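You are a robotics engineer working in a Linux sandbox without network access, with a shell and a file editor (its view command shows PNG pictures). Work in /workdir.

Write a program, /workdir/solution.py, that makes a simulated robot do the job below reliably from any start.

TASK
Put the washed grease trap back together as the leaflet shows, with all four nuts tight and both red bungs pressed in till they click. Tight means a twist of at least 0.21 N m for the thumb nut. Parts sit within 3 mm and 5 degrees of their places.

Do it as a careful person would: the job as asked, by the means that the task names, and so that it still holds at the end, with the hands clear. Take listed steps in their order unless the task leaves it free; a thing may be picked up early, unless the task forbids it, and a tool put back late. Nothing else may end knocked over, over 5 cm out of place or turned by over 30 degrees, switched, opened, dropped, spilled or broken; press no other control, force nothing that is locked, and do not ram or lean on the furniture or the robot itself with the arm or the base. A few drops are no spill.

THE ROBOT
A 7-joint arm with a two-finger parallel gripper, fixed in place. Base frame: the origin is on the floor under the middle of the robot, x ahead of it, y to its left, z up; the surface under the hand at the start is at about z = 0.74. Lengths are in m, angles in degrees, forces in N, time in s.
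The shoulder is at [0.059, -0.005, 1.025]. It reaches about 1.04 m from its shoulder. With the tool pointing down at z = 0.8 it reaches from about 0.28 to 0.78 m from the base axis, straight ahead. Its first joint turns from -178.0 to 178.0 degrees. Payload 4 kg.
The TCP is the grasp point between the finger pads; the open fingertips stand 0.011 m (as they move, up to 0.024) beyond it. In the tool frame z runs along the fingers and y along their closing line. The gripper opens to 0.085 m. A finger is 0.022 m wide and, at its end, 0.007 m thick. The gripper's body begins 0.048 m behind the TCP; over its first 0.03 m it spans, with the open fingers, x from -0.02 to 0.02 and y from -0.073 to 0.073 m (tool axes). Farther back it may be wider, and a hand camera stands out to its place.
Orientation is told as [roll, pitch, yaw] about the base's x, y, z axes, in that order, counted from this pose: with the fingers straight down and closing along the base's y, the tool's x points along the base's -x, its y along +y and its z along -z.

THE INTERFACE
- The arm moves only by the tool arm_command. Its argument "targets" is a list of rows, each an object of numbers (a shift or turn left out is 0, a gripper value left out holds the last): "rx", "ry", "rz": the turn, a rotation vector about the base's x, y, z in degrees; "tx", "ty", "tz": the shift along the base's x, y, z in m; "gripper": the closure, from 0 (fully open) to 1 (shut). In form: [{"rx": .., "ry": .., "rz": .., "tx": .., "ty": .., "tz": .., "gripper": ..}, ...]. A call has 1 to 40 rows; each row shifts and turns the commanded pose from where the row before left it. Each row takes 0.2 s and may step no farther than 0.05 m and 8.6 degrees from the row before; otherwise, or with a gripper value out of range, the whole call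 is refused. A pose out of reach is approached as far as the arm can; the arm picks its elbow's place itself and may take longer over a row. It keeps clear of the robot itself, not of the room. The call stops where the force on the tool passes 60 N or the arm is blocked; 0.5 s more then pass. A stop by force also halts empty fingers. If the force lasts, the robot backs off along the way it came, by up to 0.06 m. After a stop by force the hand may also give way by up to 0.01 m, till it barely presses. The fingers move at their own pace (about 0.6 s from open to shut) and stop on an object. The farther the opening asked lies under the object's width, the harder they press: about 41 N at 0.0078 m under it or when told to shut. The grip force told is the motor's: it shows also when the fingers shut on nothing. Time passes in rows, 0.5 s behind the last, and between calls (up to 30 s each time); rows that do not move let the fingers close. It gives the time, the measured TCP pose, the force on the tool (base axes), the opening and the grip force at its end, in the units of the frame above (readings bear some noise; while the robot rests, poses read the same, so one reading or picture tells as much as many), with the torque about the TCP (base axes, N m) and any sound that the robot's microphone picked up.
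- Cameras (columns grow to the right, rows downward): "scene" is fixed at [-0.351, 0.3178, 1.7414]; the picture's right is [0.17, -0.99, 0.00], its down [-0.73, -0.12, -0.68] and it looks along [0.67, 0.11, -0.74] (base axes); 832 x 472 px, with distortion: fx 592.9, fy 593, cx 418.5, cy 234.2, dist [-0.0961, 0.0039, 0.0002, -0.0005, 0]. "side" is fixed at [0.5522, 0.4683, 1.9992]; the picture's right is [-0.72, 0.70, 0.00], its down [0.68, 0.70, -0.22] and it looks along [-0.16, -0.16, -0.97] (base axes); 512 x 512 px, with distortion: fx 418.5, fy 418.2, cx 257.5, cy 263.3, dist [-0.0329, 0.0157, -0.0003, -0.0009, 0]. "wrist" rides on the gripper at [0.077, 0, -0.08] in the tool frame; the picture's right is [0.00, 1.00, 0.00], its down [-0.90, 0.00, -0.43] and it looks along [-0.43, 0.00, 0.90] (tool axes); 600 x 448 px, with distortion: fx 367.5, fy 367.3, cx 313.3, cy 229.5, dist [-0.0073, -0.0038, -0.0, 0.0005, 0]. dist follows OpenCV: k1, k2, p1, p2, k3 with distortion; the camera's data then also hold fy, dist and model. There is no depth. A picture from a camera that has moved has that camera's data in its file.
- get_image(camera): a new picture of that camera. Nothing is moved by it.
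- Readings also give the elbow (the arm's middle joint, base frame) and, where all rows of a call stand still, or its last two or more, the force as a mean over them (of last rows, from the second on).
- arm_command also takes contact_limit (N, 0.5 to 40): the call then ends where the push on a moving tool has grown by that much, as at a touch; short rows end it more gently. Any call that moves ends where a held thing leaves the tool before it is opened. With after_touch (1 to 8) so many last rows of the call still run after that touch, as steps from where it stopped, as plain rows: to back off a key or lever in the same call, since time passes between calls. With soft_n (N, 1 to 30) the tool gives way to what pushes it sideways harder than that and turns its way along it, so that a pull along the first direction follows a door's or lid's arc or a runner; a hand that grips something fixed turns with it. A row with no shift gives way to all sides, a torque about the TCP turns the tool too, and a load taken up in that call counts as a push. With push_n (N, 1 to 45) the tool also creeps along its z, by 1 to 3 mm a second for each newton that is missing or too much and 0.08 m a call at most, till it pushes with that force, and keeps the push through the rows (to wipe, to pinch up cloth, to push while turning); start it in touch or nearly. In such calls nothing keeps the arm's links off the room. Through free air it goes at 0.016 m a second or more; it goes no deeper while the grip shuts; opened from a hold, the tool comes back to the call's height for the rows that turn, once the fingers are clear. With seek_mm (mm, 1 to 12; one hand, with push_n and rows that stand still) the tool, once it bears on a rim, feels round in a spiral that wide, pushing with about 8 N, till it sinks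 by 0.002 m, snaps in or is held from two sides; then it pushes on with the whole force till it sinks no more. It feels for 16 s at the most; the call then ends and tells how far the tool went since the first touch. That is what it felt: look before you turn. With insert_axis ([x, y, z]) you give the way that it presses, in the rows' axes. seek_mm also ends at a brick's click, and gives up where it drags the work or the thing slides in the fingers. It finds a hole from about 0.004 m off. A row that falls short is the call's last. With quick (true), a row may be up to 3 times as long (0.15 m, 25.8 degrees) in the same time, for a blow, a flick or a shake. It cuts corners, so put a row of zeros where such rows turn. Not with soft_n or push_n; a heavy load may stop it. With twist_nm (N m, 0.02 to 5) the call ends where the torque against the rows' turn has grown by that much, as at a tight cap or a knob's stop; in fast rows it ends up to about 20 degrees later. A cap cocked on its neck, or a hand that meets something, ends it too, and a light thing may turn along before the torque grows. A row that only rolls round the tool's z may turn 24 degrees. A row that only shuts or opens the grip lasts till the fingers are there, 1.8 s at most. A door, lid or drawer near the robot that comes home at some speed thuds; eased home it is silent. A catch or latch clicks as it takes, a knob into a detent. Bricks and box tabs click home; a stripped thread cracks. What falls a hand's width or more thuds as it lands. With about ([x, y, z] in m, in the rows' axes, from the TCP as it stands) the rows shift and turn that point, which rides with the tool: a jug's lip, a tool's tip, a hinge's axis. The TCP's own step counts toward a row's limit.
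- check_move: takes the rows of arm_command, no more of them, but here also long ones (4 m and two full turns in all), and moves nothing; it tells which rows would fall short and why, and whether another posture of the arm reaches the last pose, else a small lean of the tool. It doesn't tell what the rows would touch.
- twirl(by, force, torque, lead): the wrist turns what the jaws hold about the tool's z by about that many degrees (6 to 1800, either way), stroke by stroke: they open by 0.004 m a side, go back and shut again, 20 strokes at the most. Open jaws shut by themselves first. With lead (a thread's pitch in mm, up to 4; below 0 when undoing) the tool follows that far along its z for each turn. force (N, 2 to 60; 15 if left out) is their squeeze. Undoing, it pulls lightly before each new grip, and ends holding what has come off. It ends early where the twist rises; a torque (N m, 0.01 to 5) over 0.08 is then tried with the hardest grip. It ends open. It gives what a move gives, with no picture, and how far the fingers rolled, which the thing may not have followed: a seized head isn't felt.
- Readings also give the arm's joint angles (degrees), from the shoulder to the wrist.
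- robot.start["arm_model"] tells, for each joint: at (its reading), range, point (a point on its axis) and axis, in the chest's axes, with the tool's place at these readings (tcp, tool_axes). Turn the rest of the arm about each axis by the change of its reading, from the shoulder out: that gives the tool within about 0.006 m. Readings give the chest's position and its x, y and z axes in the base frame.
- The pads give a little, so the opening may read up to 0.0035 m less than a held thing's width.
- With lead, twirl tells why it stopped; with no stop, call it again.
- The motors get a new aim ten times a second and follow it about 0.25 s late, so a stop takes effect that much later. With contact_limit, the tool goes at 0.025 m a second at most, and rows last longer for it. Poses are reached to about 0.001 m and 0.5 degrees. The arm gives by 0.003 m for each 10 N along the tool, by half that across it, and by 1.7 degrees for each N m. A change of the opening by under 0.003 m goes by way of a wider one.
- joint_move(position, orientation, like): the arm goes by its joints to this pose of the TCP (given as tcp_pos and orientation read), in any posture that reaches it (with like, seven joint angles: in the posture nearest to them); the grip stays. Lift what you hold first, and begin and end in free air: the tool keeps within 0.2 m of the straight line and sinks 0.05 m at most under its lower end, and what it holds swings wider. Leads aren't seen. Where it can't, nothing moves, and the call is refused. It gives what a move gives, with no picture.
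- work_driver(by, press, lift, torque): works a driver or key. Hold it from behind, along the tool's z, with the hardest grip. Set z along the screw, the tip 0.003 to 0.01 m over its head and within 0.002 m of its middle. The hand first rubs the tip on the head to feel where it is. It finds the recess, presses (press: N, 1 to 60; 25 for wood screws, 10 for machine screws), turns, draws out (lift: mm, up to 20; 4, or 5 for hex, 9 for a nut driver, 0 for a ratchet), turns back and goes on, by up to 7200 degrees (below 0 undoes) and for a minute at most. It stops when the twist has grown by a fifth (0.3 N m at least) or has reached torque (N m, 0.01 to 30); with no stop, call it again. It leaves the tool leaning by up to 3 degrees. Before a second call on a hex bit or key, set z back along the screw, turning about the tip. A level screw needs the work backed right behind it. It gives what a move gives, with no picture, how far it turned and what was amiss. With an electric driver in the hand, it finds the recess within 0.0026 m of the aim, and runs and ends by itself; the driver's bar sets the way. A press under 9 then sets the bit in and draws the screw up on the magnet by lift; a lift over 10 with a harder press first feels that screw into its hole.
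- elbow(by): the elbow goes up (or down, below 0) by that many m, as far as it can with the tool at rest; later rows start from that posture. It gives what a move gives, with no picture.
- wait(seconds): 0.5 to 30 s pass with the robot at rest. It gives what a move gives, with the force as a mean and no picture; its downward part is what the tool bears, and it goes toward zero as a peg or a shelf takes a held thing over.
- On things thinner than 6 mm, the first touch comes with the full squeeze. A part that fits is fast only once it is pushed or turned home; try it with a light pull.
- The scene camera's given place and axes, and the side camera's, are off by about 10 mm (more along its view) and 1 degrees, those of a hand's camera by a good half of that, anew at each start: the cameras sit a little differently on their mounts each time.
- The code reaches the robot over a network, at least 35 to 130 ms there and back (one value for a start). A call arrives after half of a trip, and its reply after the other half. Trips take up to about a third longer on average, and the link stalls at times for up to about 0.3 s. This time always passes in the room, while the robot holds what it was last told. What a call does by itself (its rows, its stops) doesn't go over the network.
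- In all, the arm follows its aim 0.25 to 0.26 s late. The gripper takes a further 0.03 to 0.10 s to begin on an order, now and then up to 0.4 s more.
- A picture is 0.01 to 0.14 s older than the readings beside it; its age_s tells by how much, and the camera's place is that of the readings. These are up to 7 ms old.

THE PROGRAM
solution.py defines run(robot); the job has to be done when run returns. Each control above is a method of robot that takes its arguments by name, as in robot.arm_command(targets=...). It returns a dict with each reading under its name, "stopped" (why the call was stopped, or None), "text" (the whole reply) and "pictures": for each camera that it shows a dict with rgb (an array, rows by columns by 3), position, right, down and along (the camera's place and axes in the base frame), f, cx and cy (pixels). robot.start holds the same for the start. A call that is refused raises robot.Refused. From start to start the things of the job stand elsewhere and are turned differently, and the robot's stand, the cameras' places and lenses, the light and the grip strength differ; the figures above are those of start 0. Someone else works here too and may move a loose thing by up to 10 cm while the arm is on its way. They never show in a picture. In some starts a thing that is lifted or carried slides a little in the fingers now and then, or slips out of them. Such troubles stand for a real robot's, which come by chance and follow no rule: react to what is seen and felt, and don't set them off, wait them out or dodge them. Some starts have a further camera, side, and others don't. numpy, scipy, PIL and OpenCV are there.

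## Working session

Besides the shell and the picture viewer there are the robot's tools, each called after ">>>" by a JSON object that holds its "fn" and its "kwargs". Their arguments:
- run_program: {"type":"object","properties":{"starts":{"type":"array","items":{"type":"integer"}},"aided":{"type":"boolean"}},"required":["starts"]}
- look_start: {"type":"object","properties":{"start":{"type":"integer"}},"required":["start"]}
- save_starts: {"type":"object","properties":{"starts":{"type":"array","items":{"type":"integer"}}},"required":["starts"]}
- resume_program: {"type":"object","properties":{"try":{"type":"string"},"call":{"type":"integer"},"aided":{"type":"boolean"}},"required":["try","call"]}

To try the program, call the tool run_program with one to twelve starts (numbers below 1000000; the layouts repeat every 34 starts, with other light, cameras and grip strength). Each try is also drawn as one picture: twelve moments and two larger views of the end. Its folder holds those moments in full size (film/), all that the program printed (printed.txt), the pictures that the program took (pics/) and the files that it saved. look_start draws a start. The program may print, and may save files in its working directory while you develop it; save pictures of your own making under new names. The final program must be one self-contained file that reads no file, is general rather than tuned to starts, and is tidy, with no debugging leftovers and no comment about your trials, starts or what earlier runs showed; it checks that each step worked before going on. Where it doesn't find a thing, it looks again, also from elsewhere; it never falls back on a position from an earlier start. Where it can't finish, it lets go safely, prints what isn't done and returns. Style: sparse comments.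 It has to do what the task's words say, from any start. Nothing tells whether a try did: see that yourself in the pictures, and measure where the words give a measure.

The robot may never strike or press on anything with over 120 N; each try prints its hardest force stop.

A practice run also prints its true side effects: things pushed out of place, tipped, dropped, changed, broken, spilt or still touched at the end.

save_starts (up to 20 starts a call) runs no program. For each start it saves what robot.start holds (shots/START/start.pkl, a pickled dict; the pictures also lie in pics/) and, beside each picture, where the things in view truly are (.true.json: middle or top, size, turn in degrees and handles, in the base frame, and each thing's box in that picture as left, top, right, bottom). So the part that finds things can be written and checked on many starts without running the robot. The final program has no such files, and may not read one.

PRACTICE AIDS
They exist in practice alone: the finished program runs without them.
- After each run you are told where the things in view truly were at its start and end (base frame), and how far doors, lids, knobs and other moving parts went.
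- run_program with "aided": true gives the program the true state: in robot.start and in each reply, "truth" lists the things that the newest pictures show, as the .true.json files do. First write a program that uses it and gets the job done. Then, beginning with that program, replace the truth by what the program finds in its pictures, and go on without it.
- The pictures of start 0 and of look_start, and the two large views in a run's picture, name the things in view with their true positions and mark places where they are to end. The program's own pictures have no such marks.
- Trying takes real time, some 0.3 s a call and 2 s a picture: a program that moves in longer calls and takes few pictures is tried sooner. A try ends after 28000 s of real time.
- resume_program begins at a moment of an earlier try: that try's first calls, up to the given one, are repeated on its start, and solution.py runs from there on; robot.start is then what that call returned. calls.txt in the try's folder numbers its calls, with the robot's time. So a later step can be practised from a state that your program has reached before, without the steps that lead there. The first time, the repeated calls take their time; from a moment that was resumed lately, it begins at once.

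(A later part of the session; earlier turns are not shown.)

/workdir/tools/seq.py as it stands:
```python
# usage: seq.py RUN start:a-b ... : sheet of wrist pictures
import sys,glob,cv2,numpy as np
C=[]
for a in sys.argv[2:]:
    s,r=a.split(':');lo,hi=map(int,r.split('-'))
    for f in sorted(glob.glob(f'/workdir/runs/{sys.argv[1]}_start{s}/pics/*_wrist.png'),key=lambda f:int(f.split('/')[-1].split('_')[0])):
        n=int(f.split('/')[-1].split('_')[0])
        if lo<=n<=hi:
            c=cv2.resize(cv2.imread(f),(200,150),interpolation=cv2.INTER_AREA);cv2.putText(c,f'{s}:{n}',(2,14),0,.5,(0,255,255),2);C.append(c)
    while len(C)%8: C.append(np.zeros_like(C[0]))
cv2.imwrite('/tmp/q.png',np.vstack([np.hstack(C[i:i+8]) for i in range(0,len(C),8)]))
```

View /tmp/ends.png

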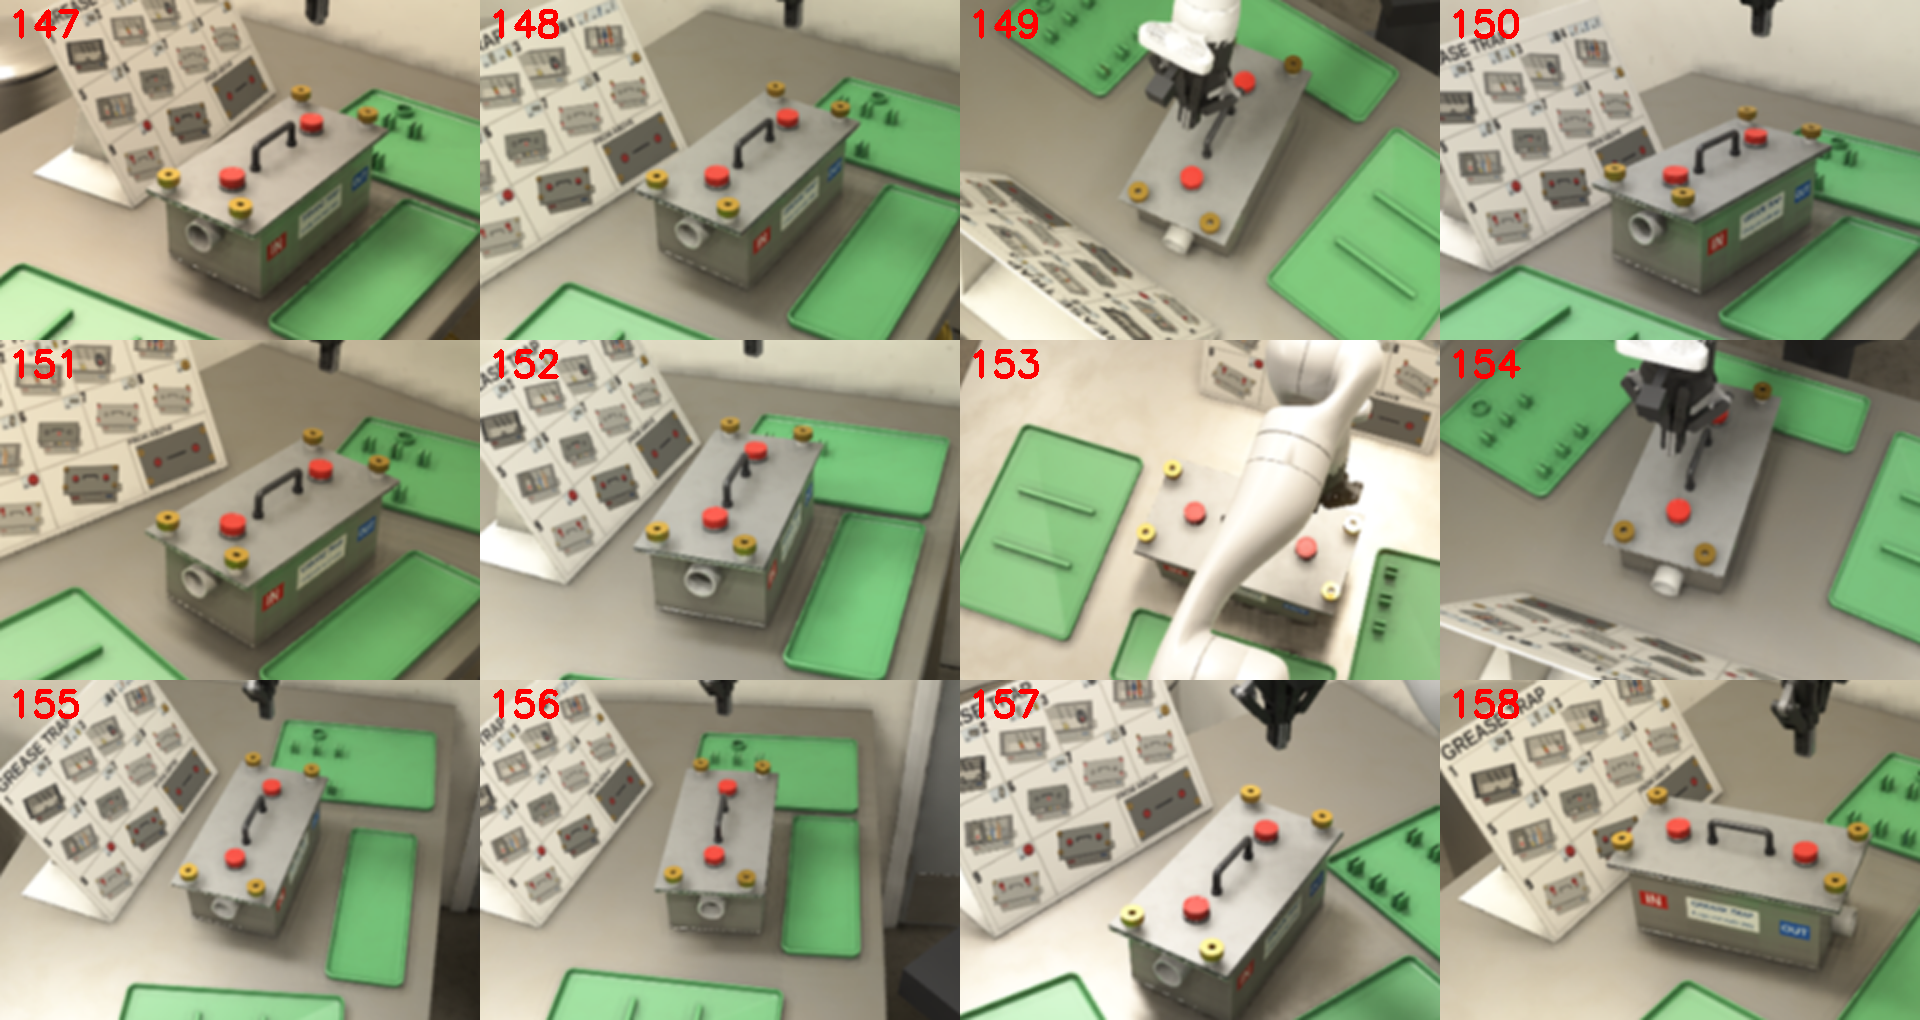

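View /tmp/q.png

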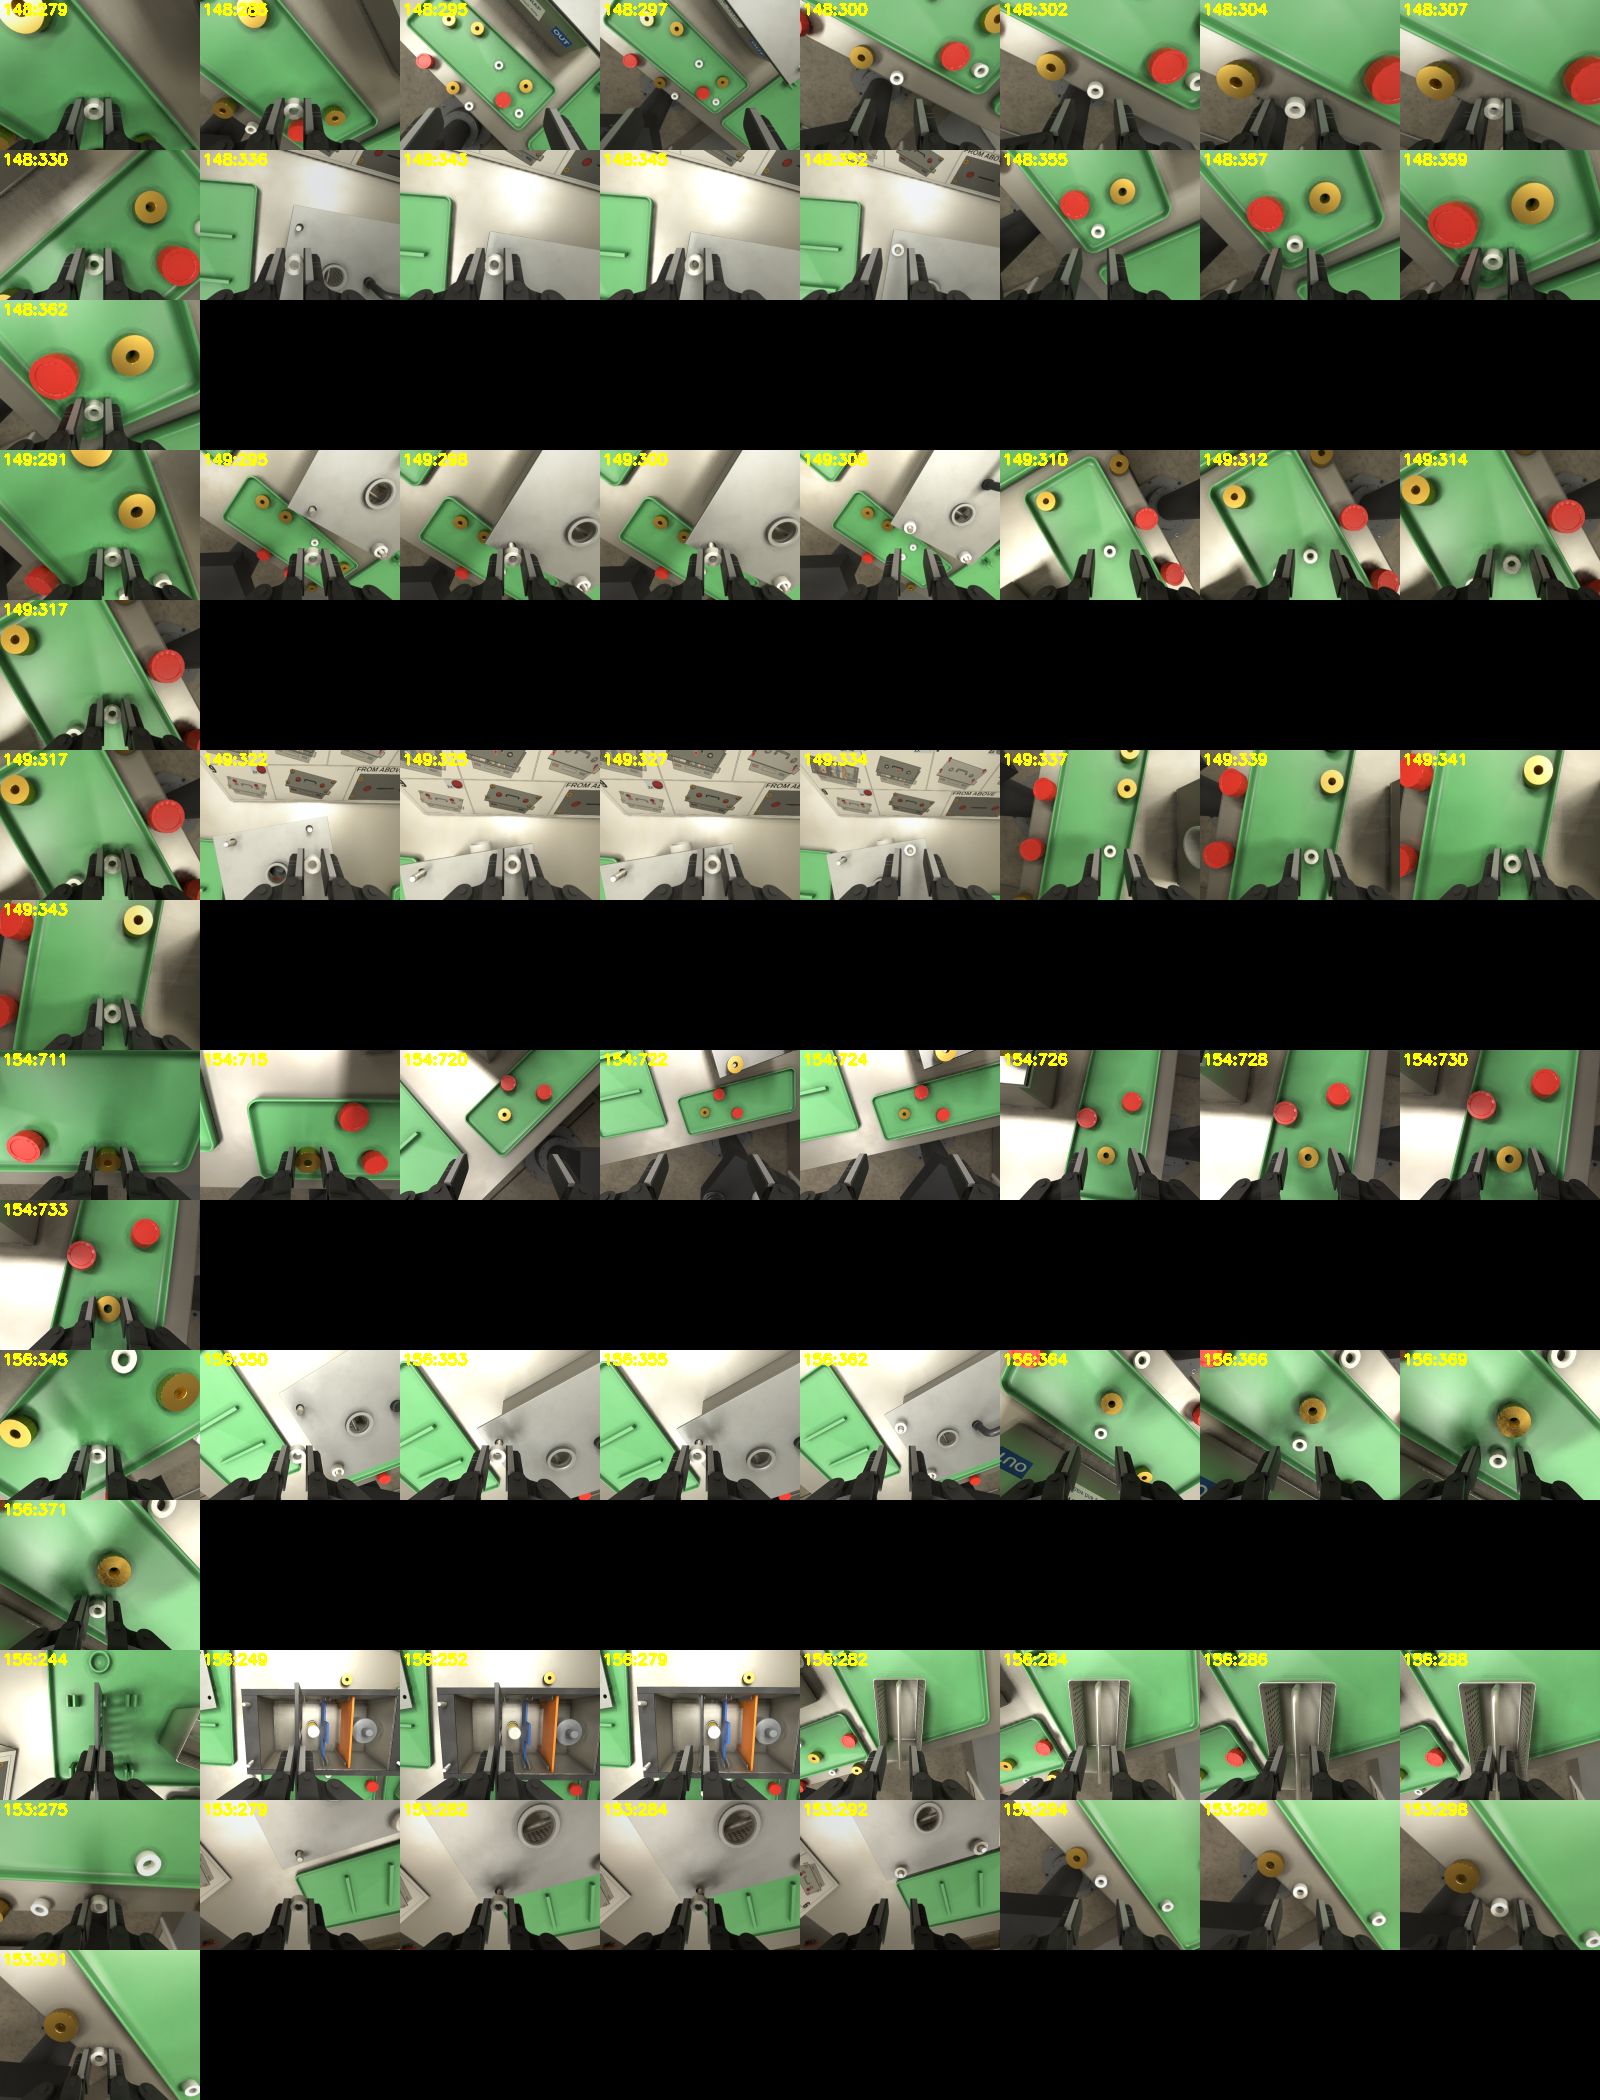

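```bash
cd /workdir && sed 's/%8/%13/; s/i+8/i+13/; s/len(C),8/len(C),13/; s/(200,150)/(150,112)/' tools/seq.py > /tmp/seq13.py; python3 /tmp/seq13.py 046 156:142-195 148:200-235 158:192-227 158:253-285 157:299-343 148:1189-1226 149:851-888 153:714-753 149:183-214 149:216-250 151:284-318 147:370-403 152:43-77 154:436-615 148:692-936 158:627-797 156:576-677 147:607-707
```

```text
(no output)
```

View /tmp/q.png

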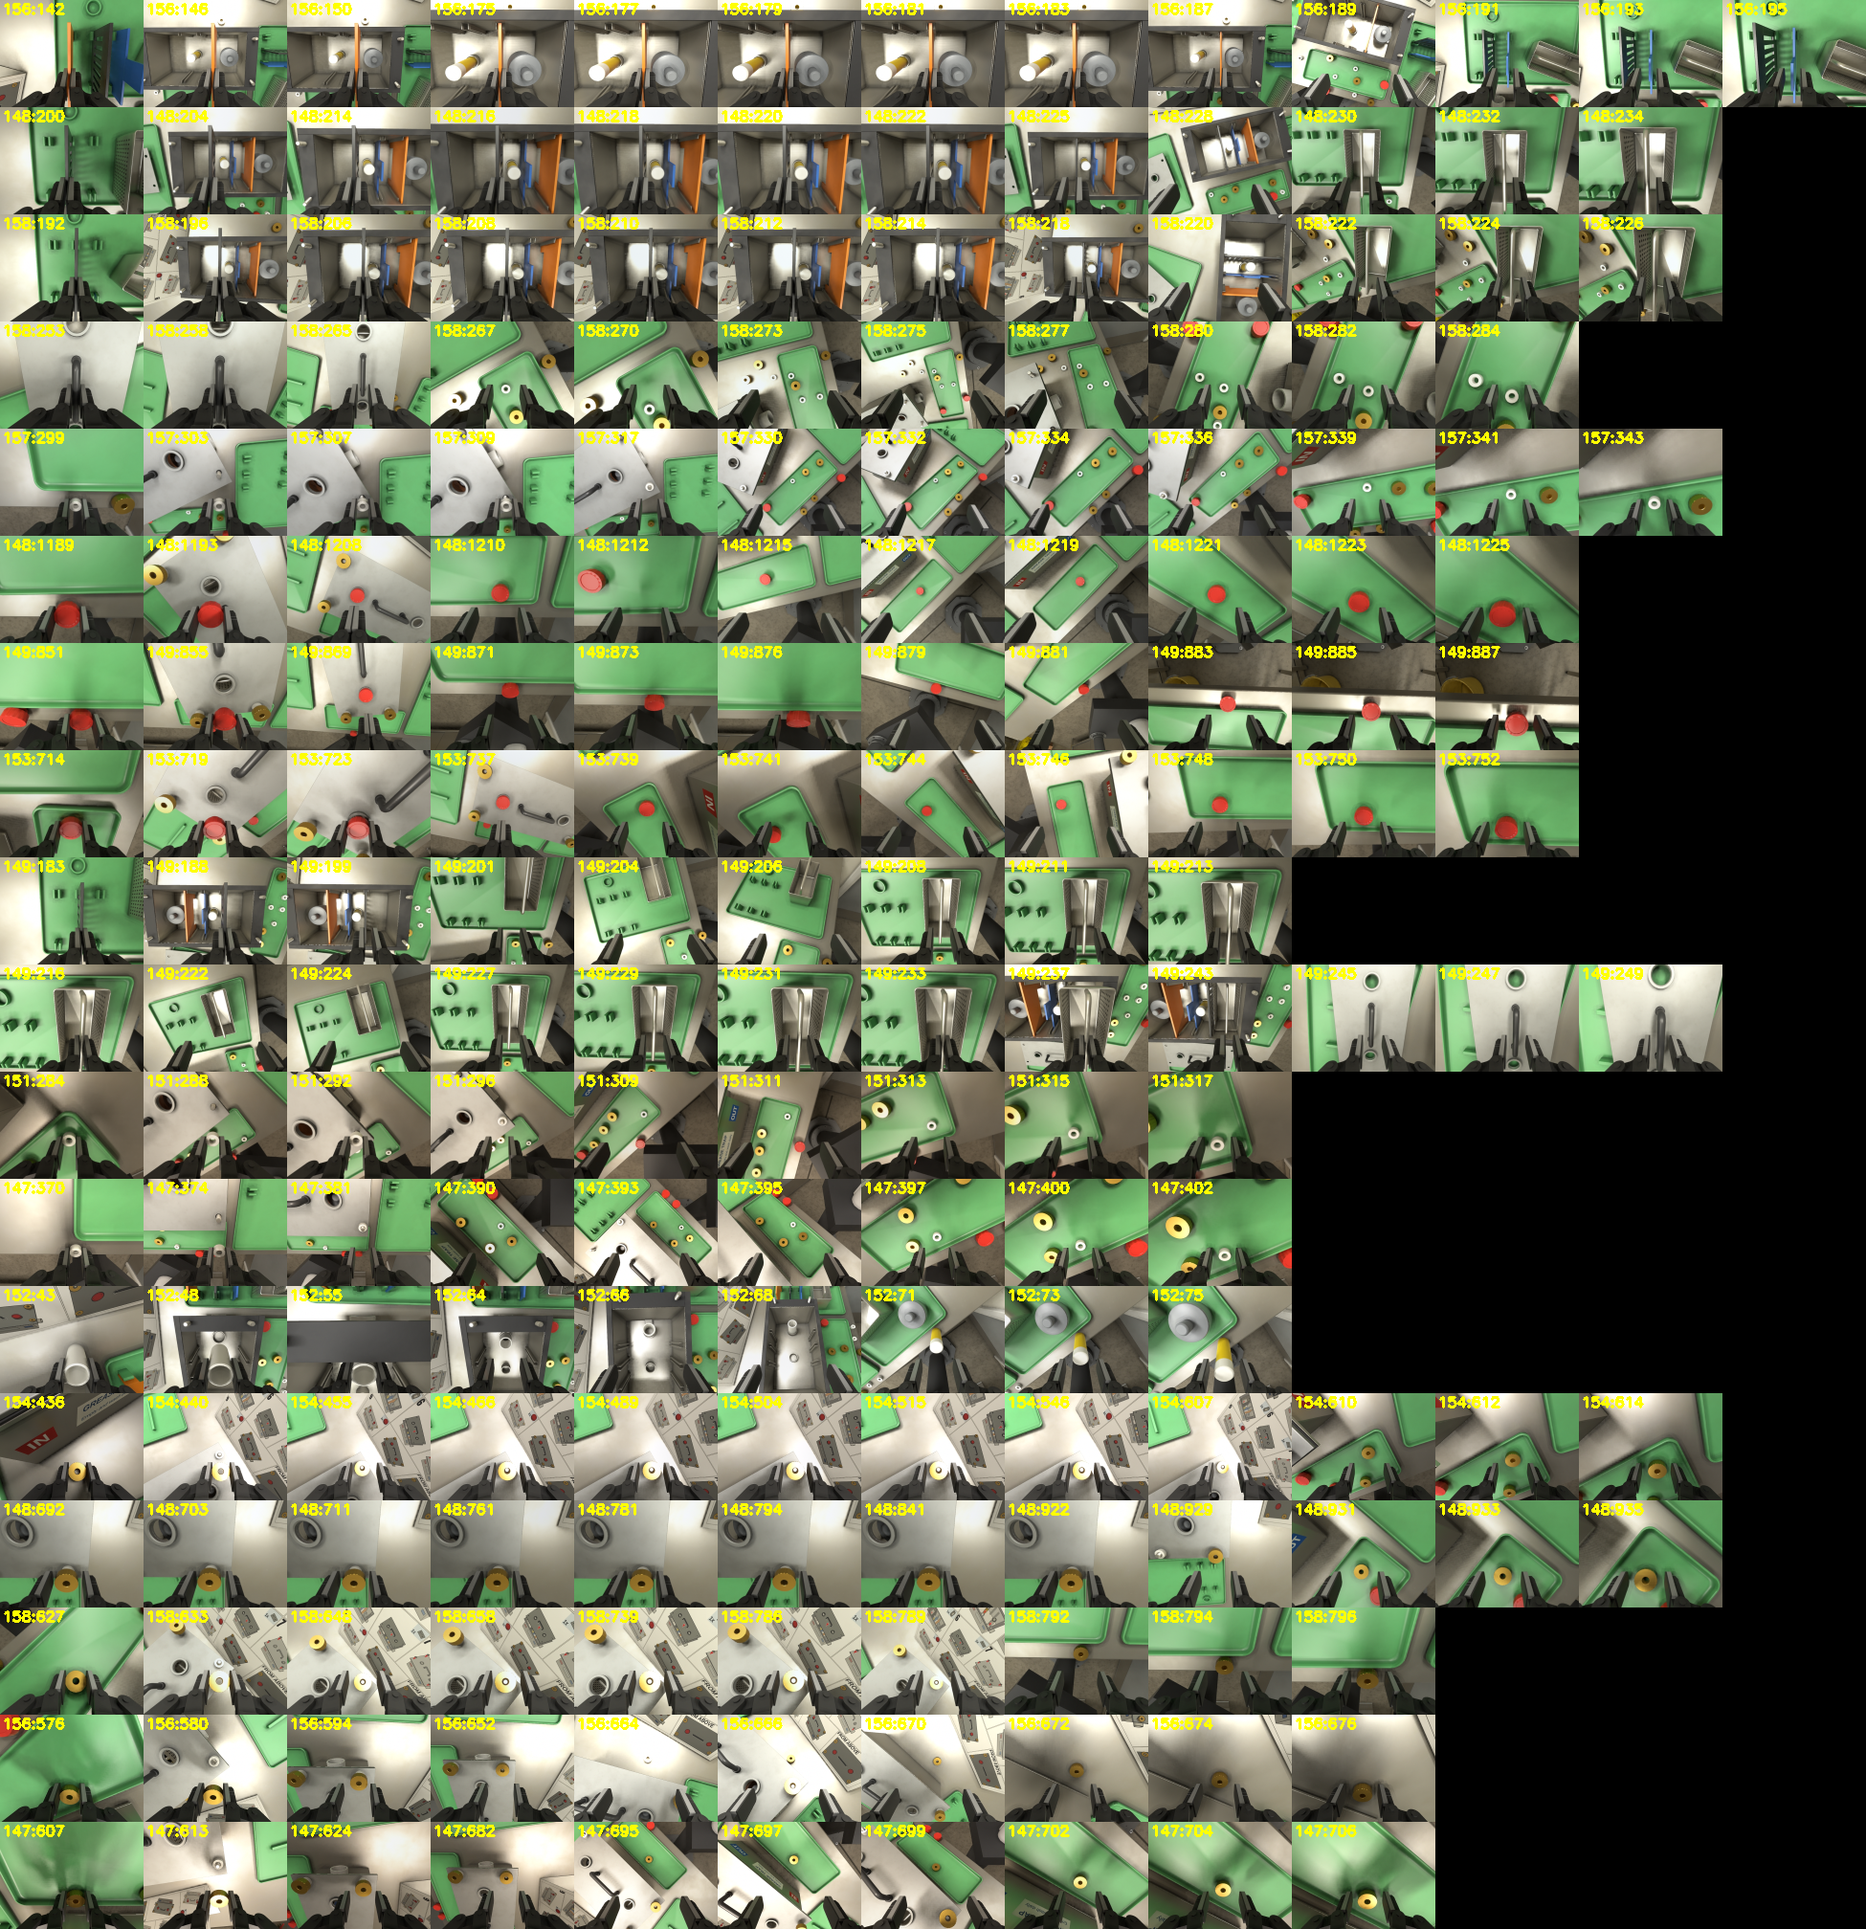

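```bash
cd /workdir && cmp solution.py v/final_046.py && echo same && python3 -c "import ast;ast.parse(open('solution.py').read());print('parses')" && wc -l solution.py && grep -nE "open\(|imread|imwrite|np\.load|pickle|truth" solution.py | head
```

```text
same
parses
2355 solution.py
```

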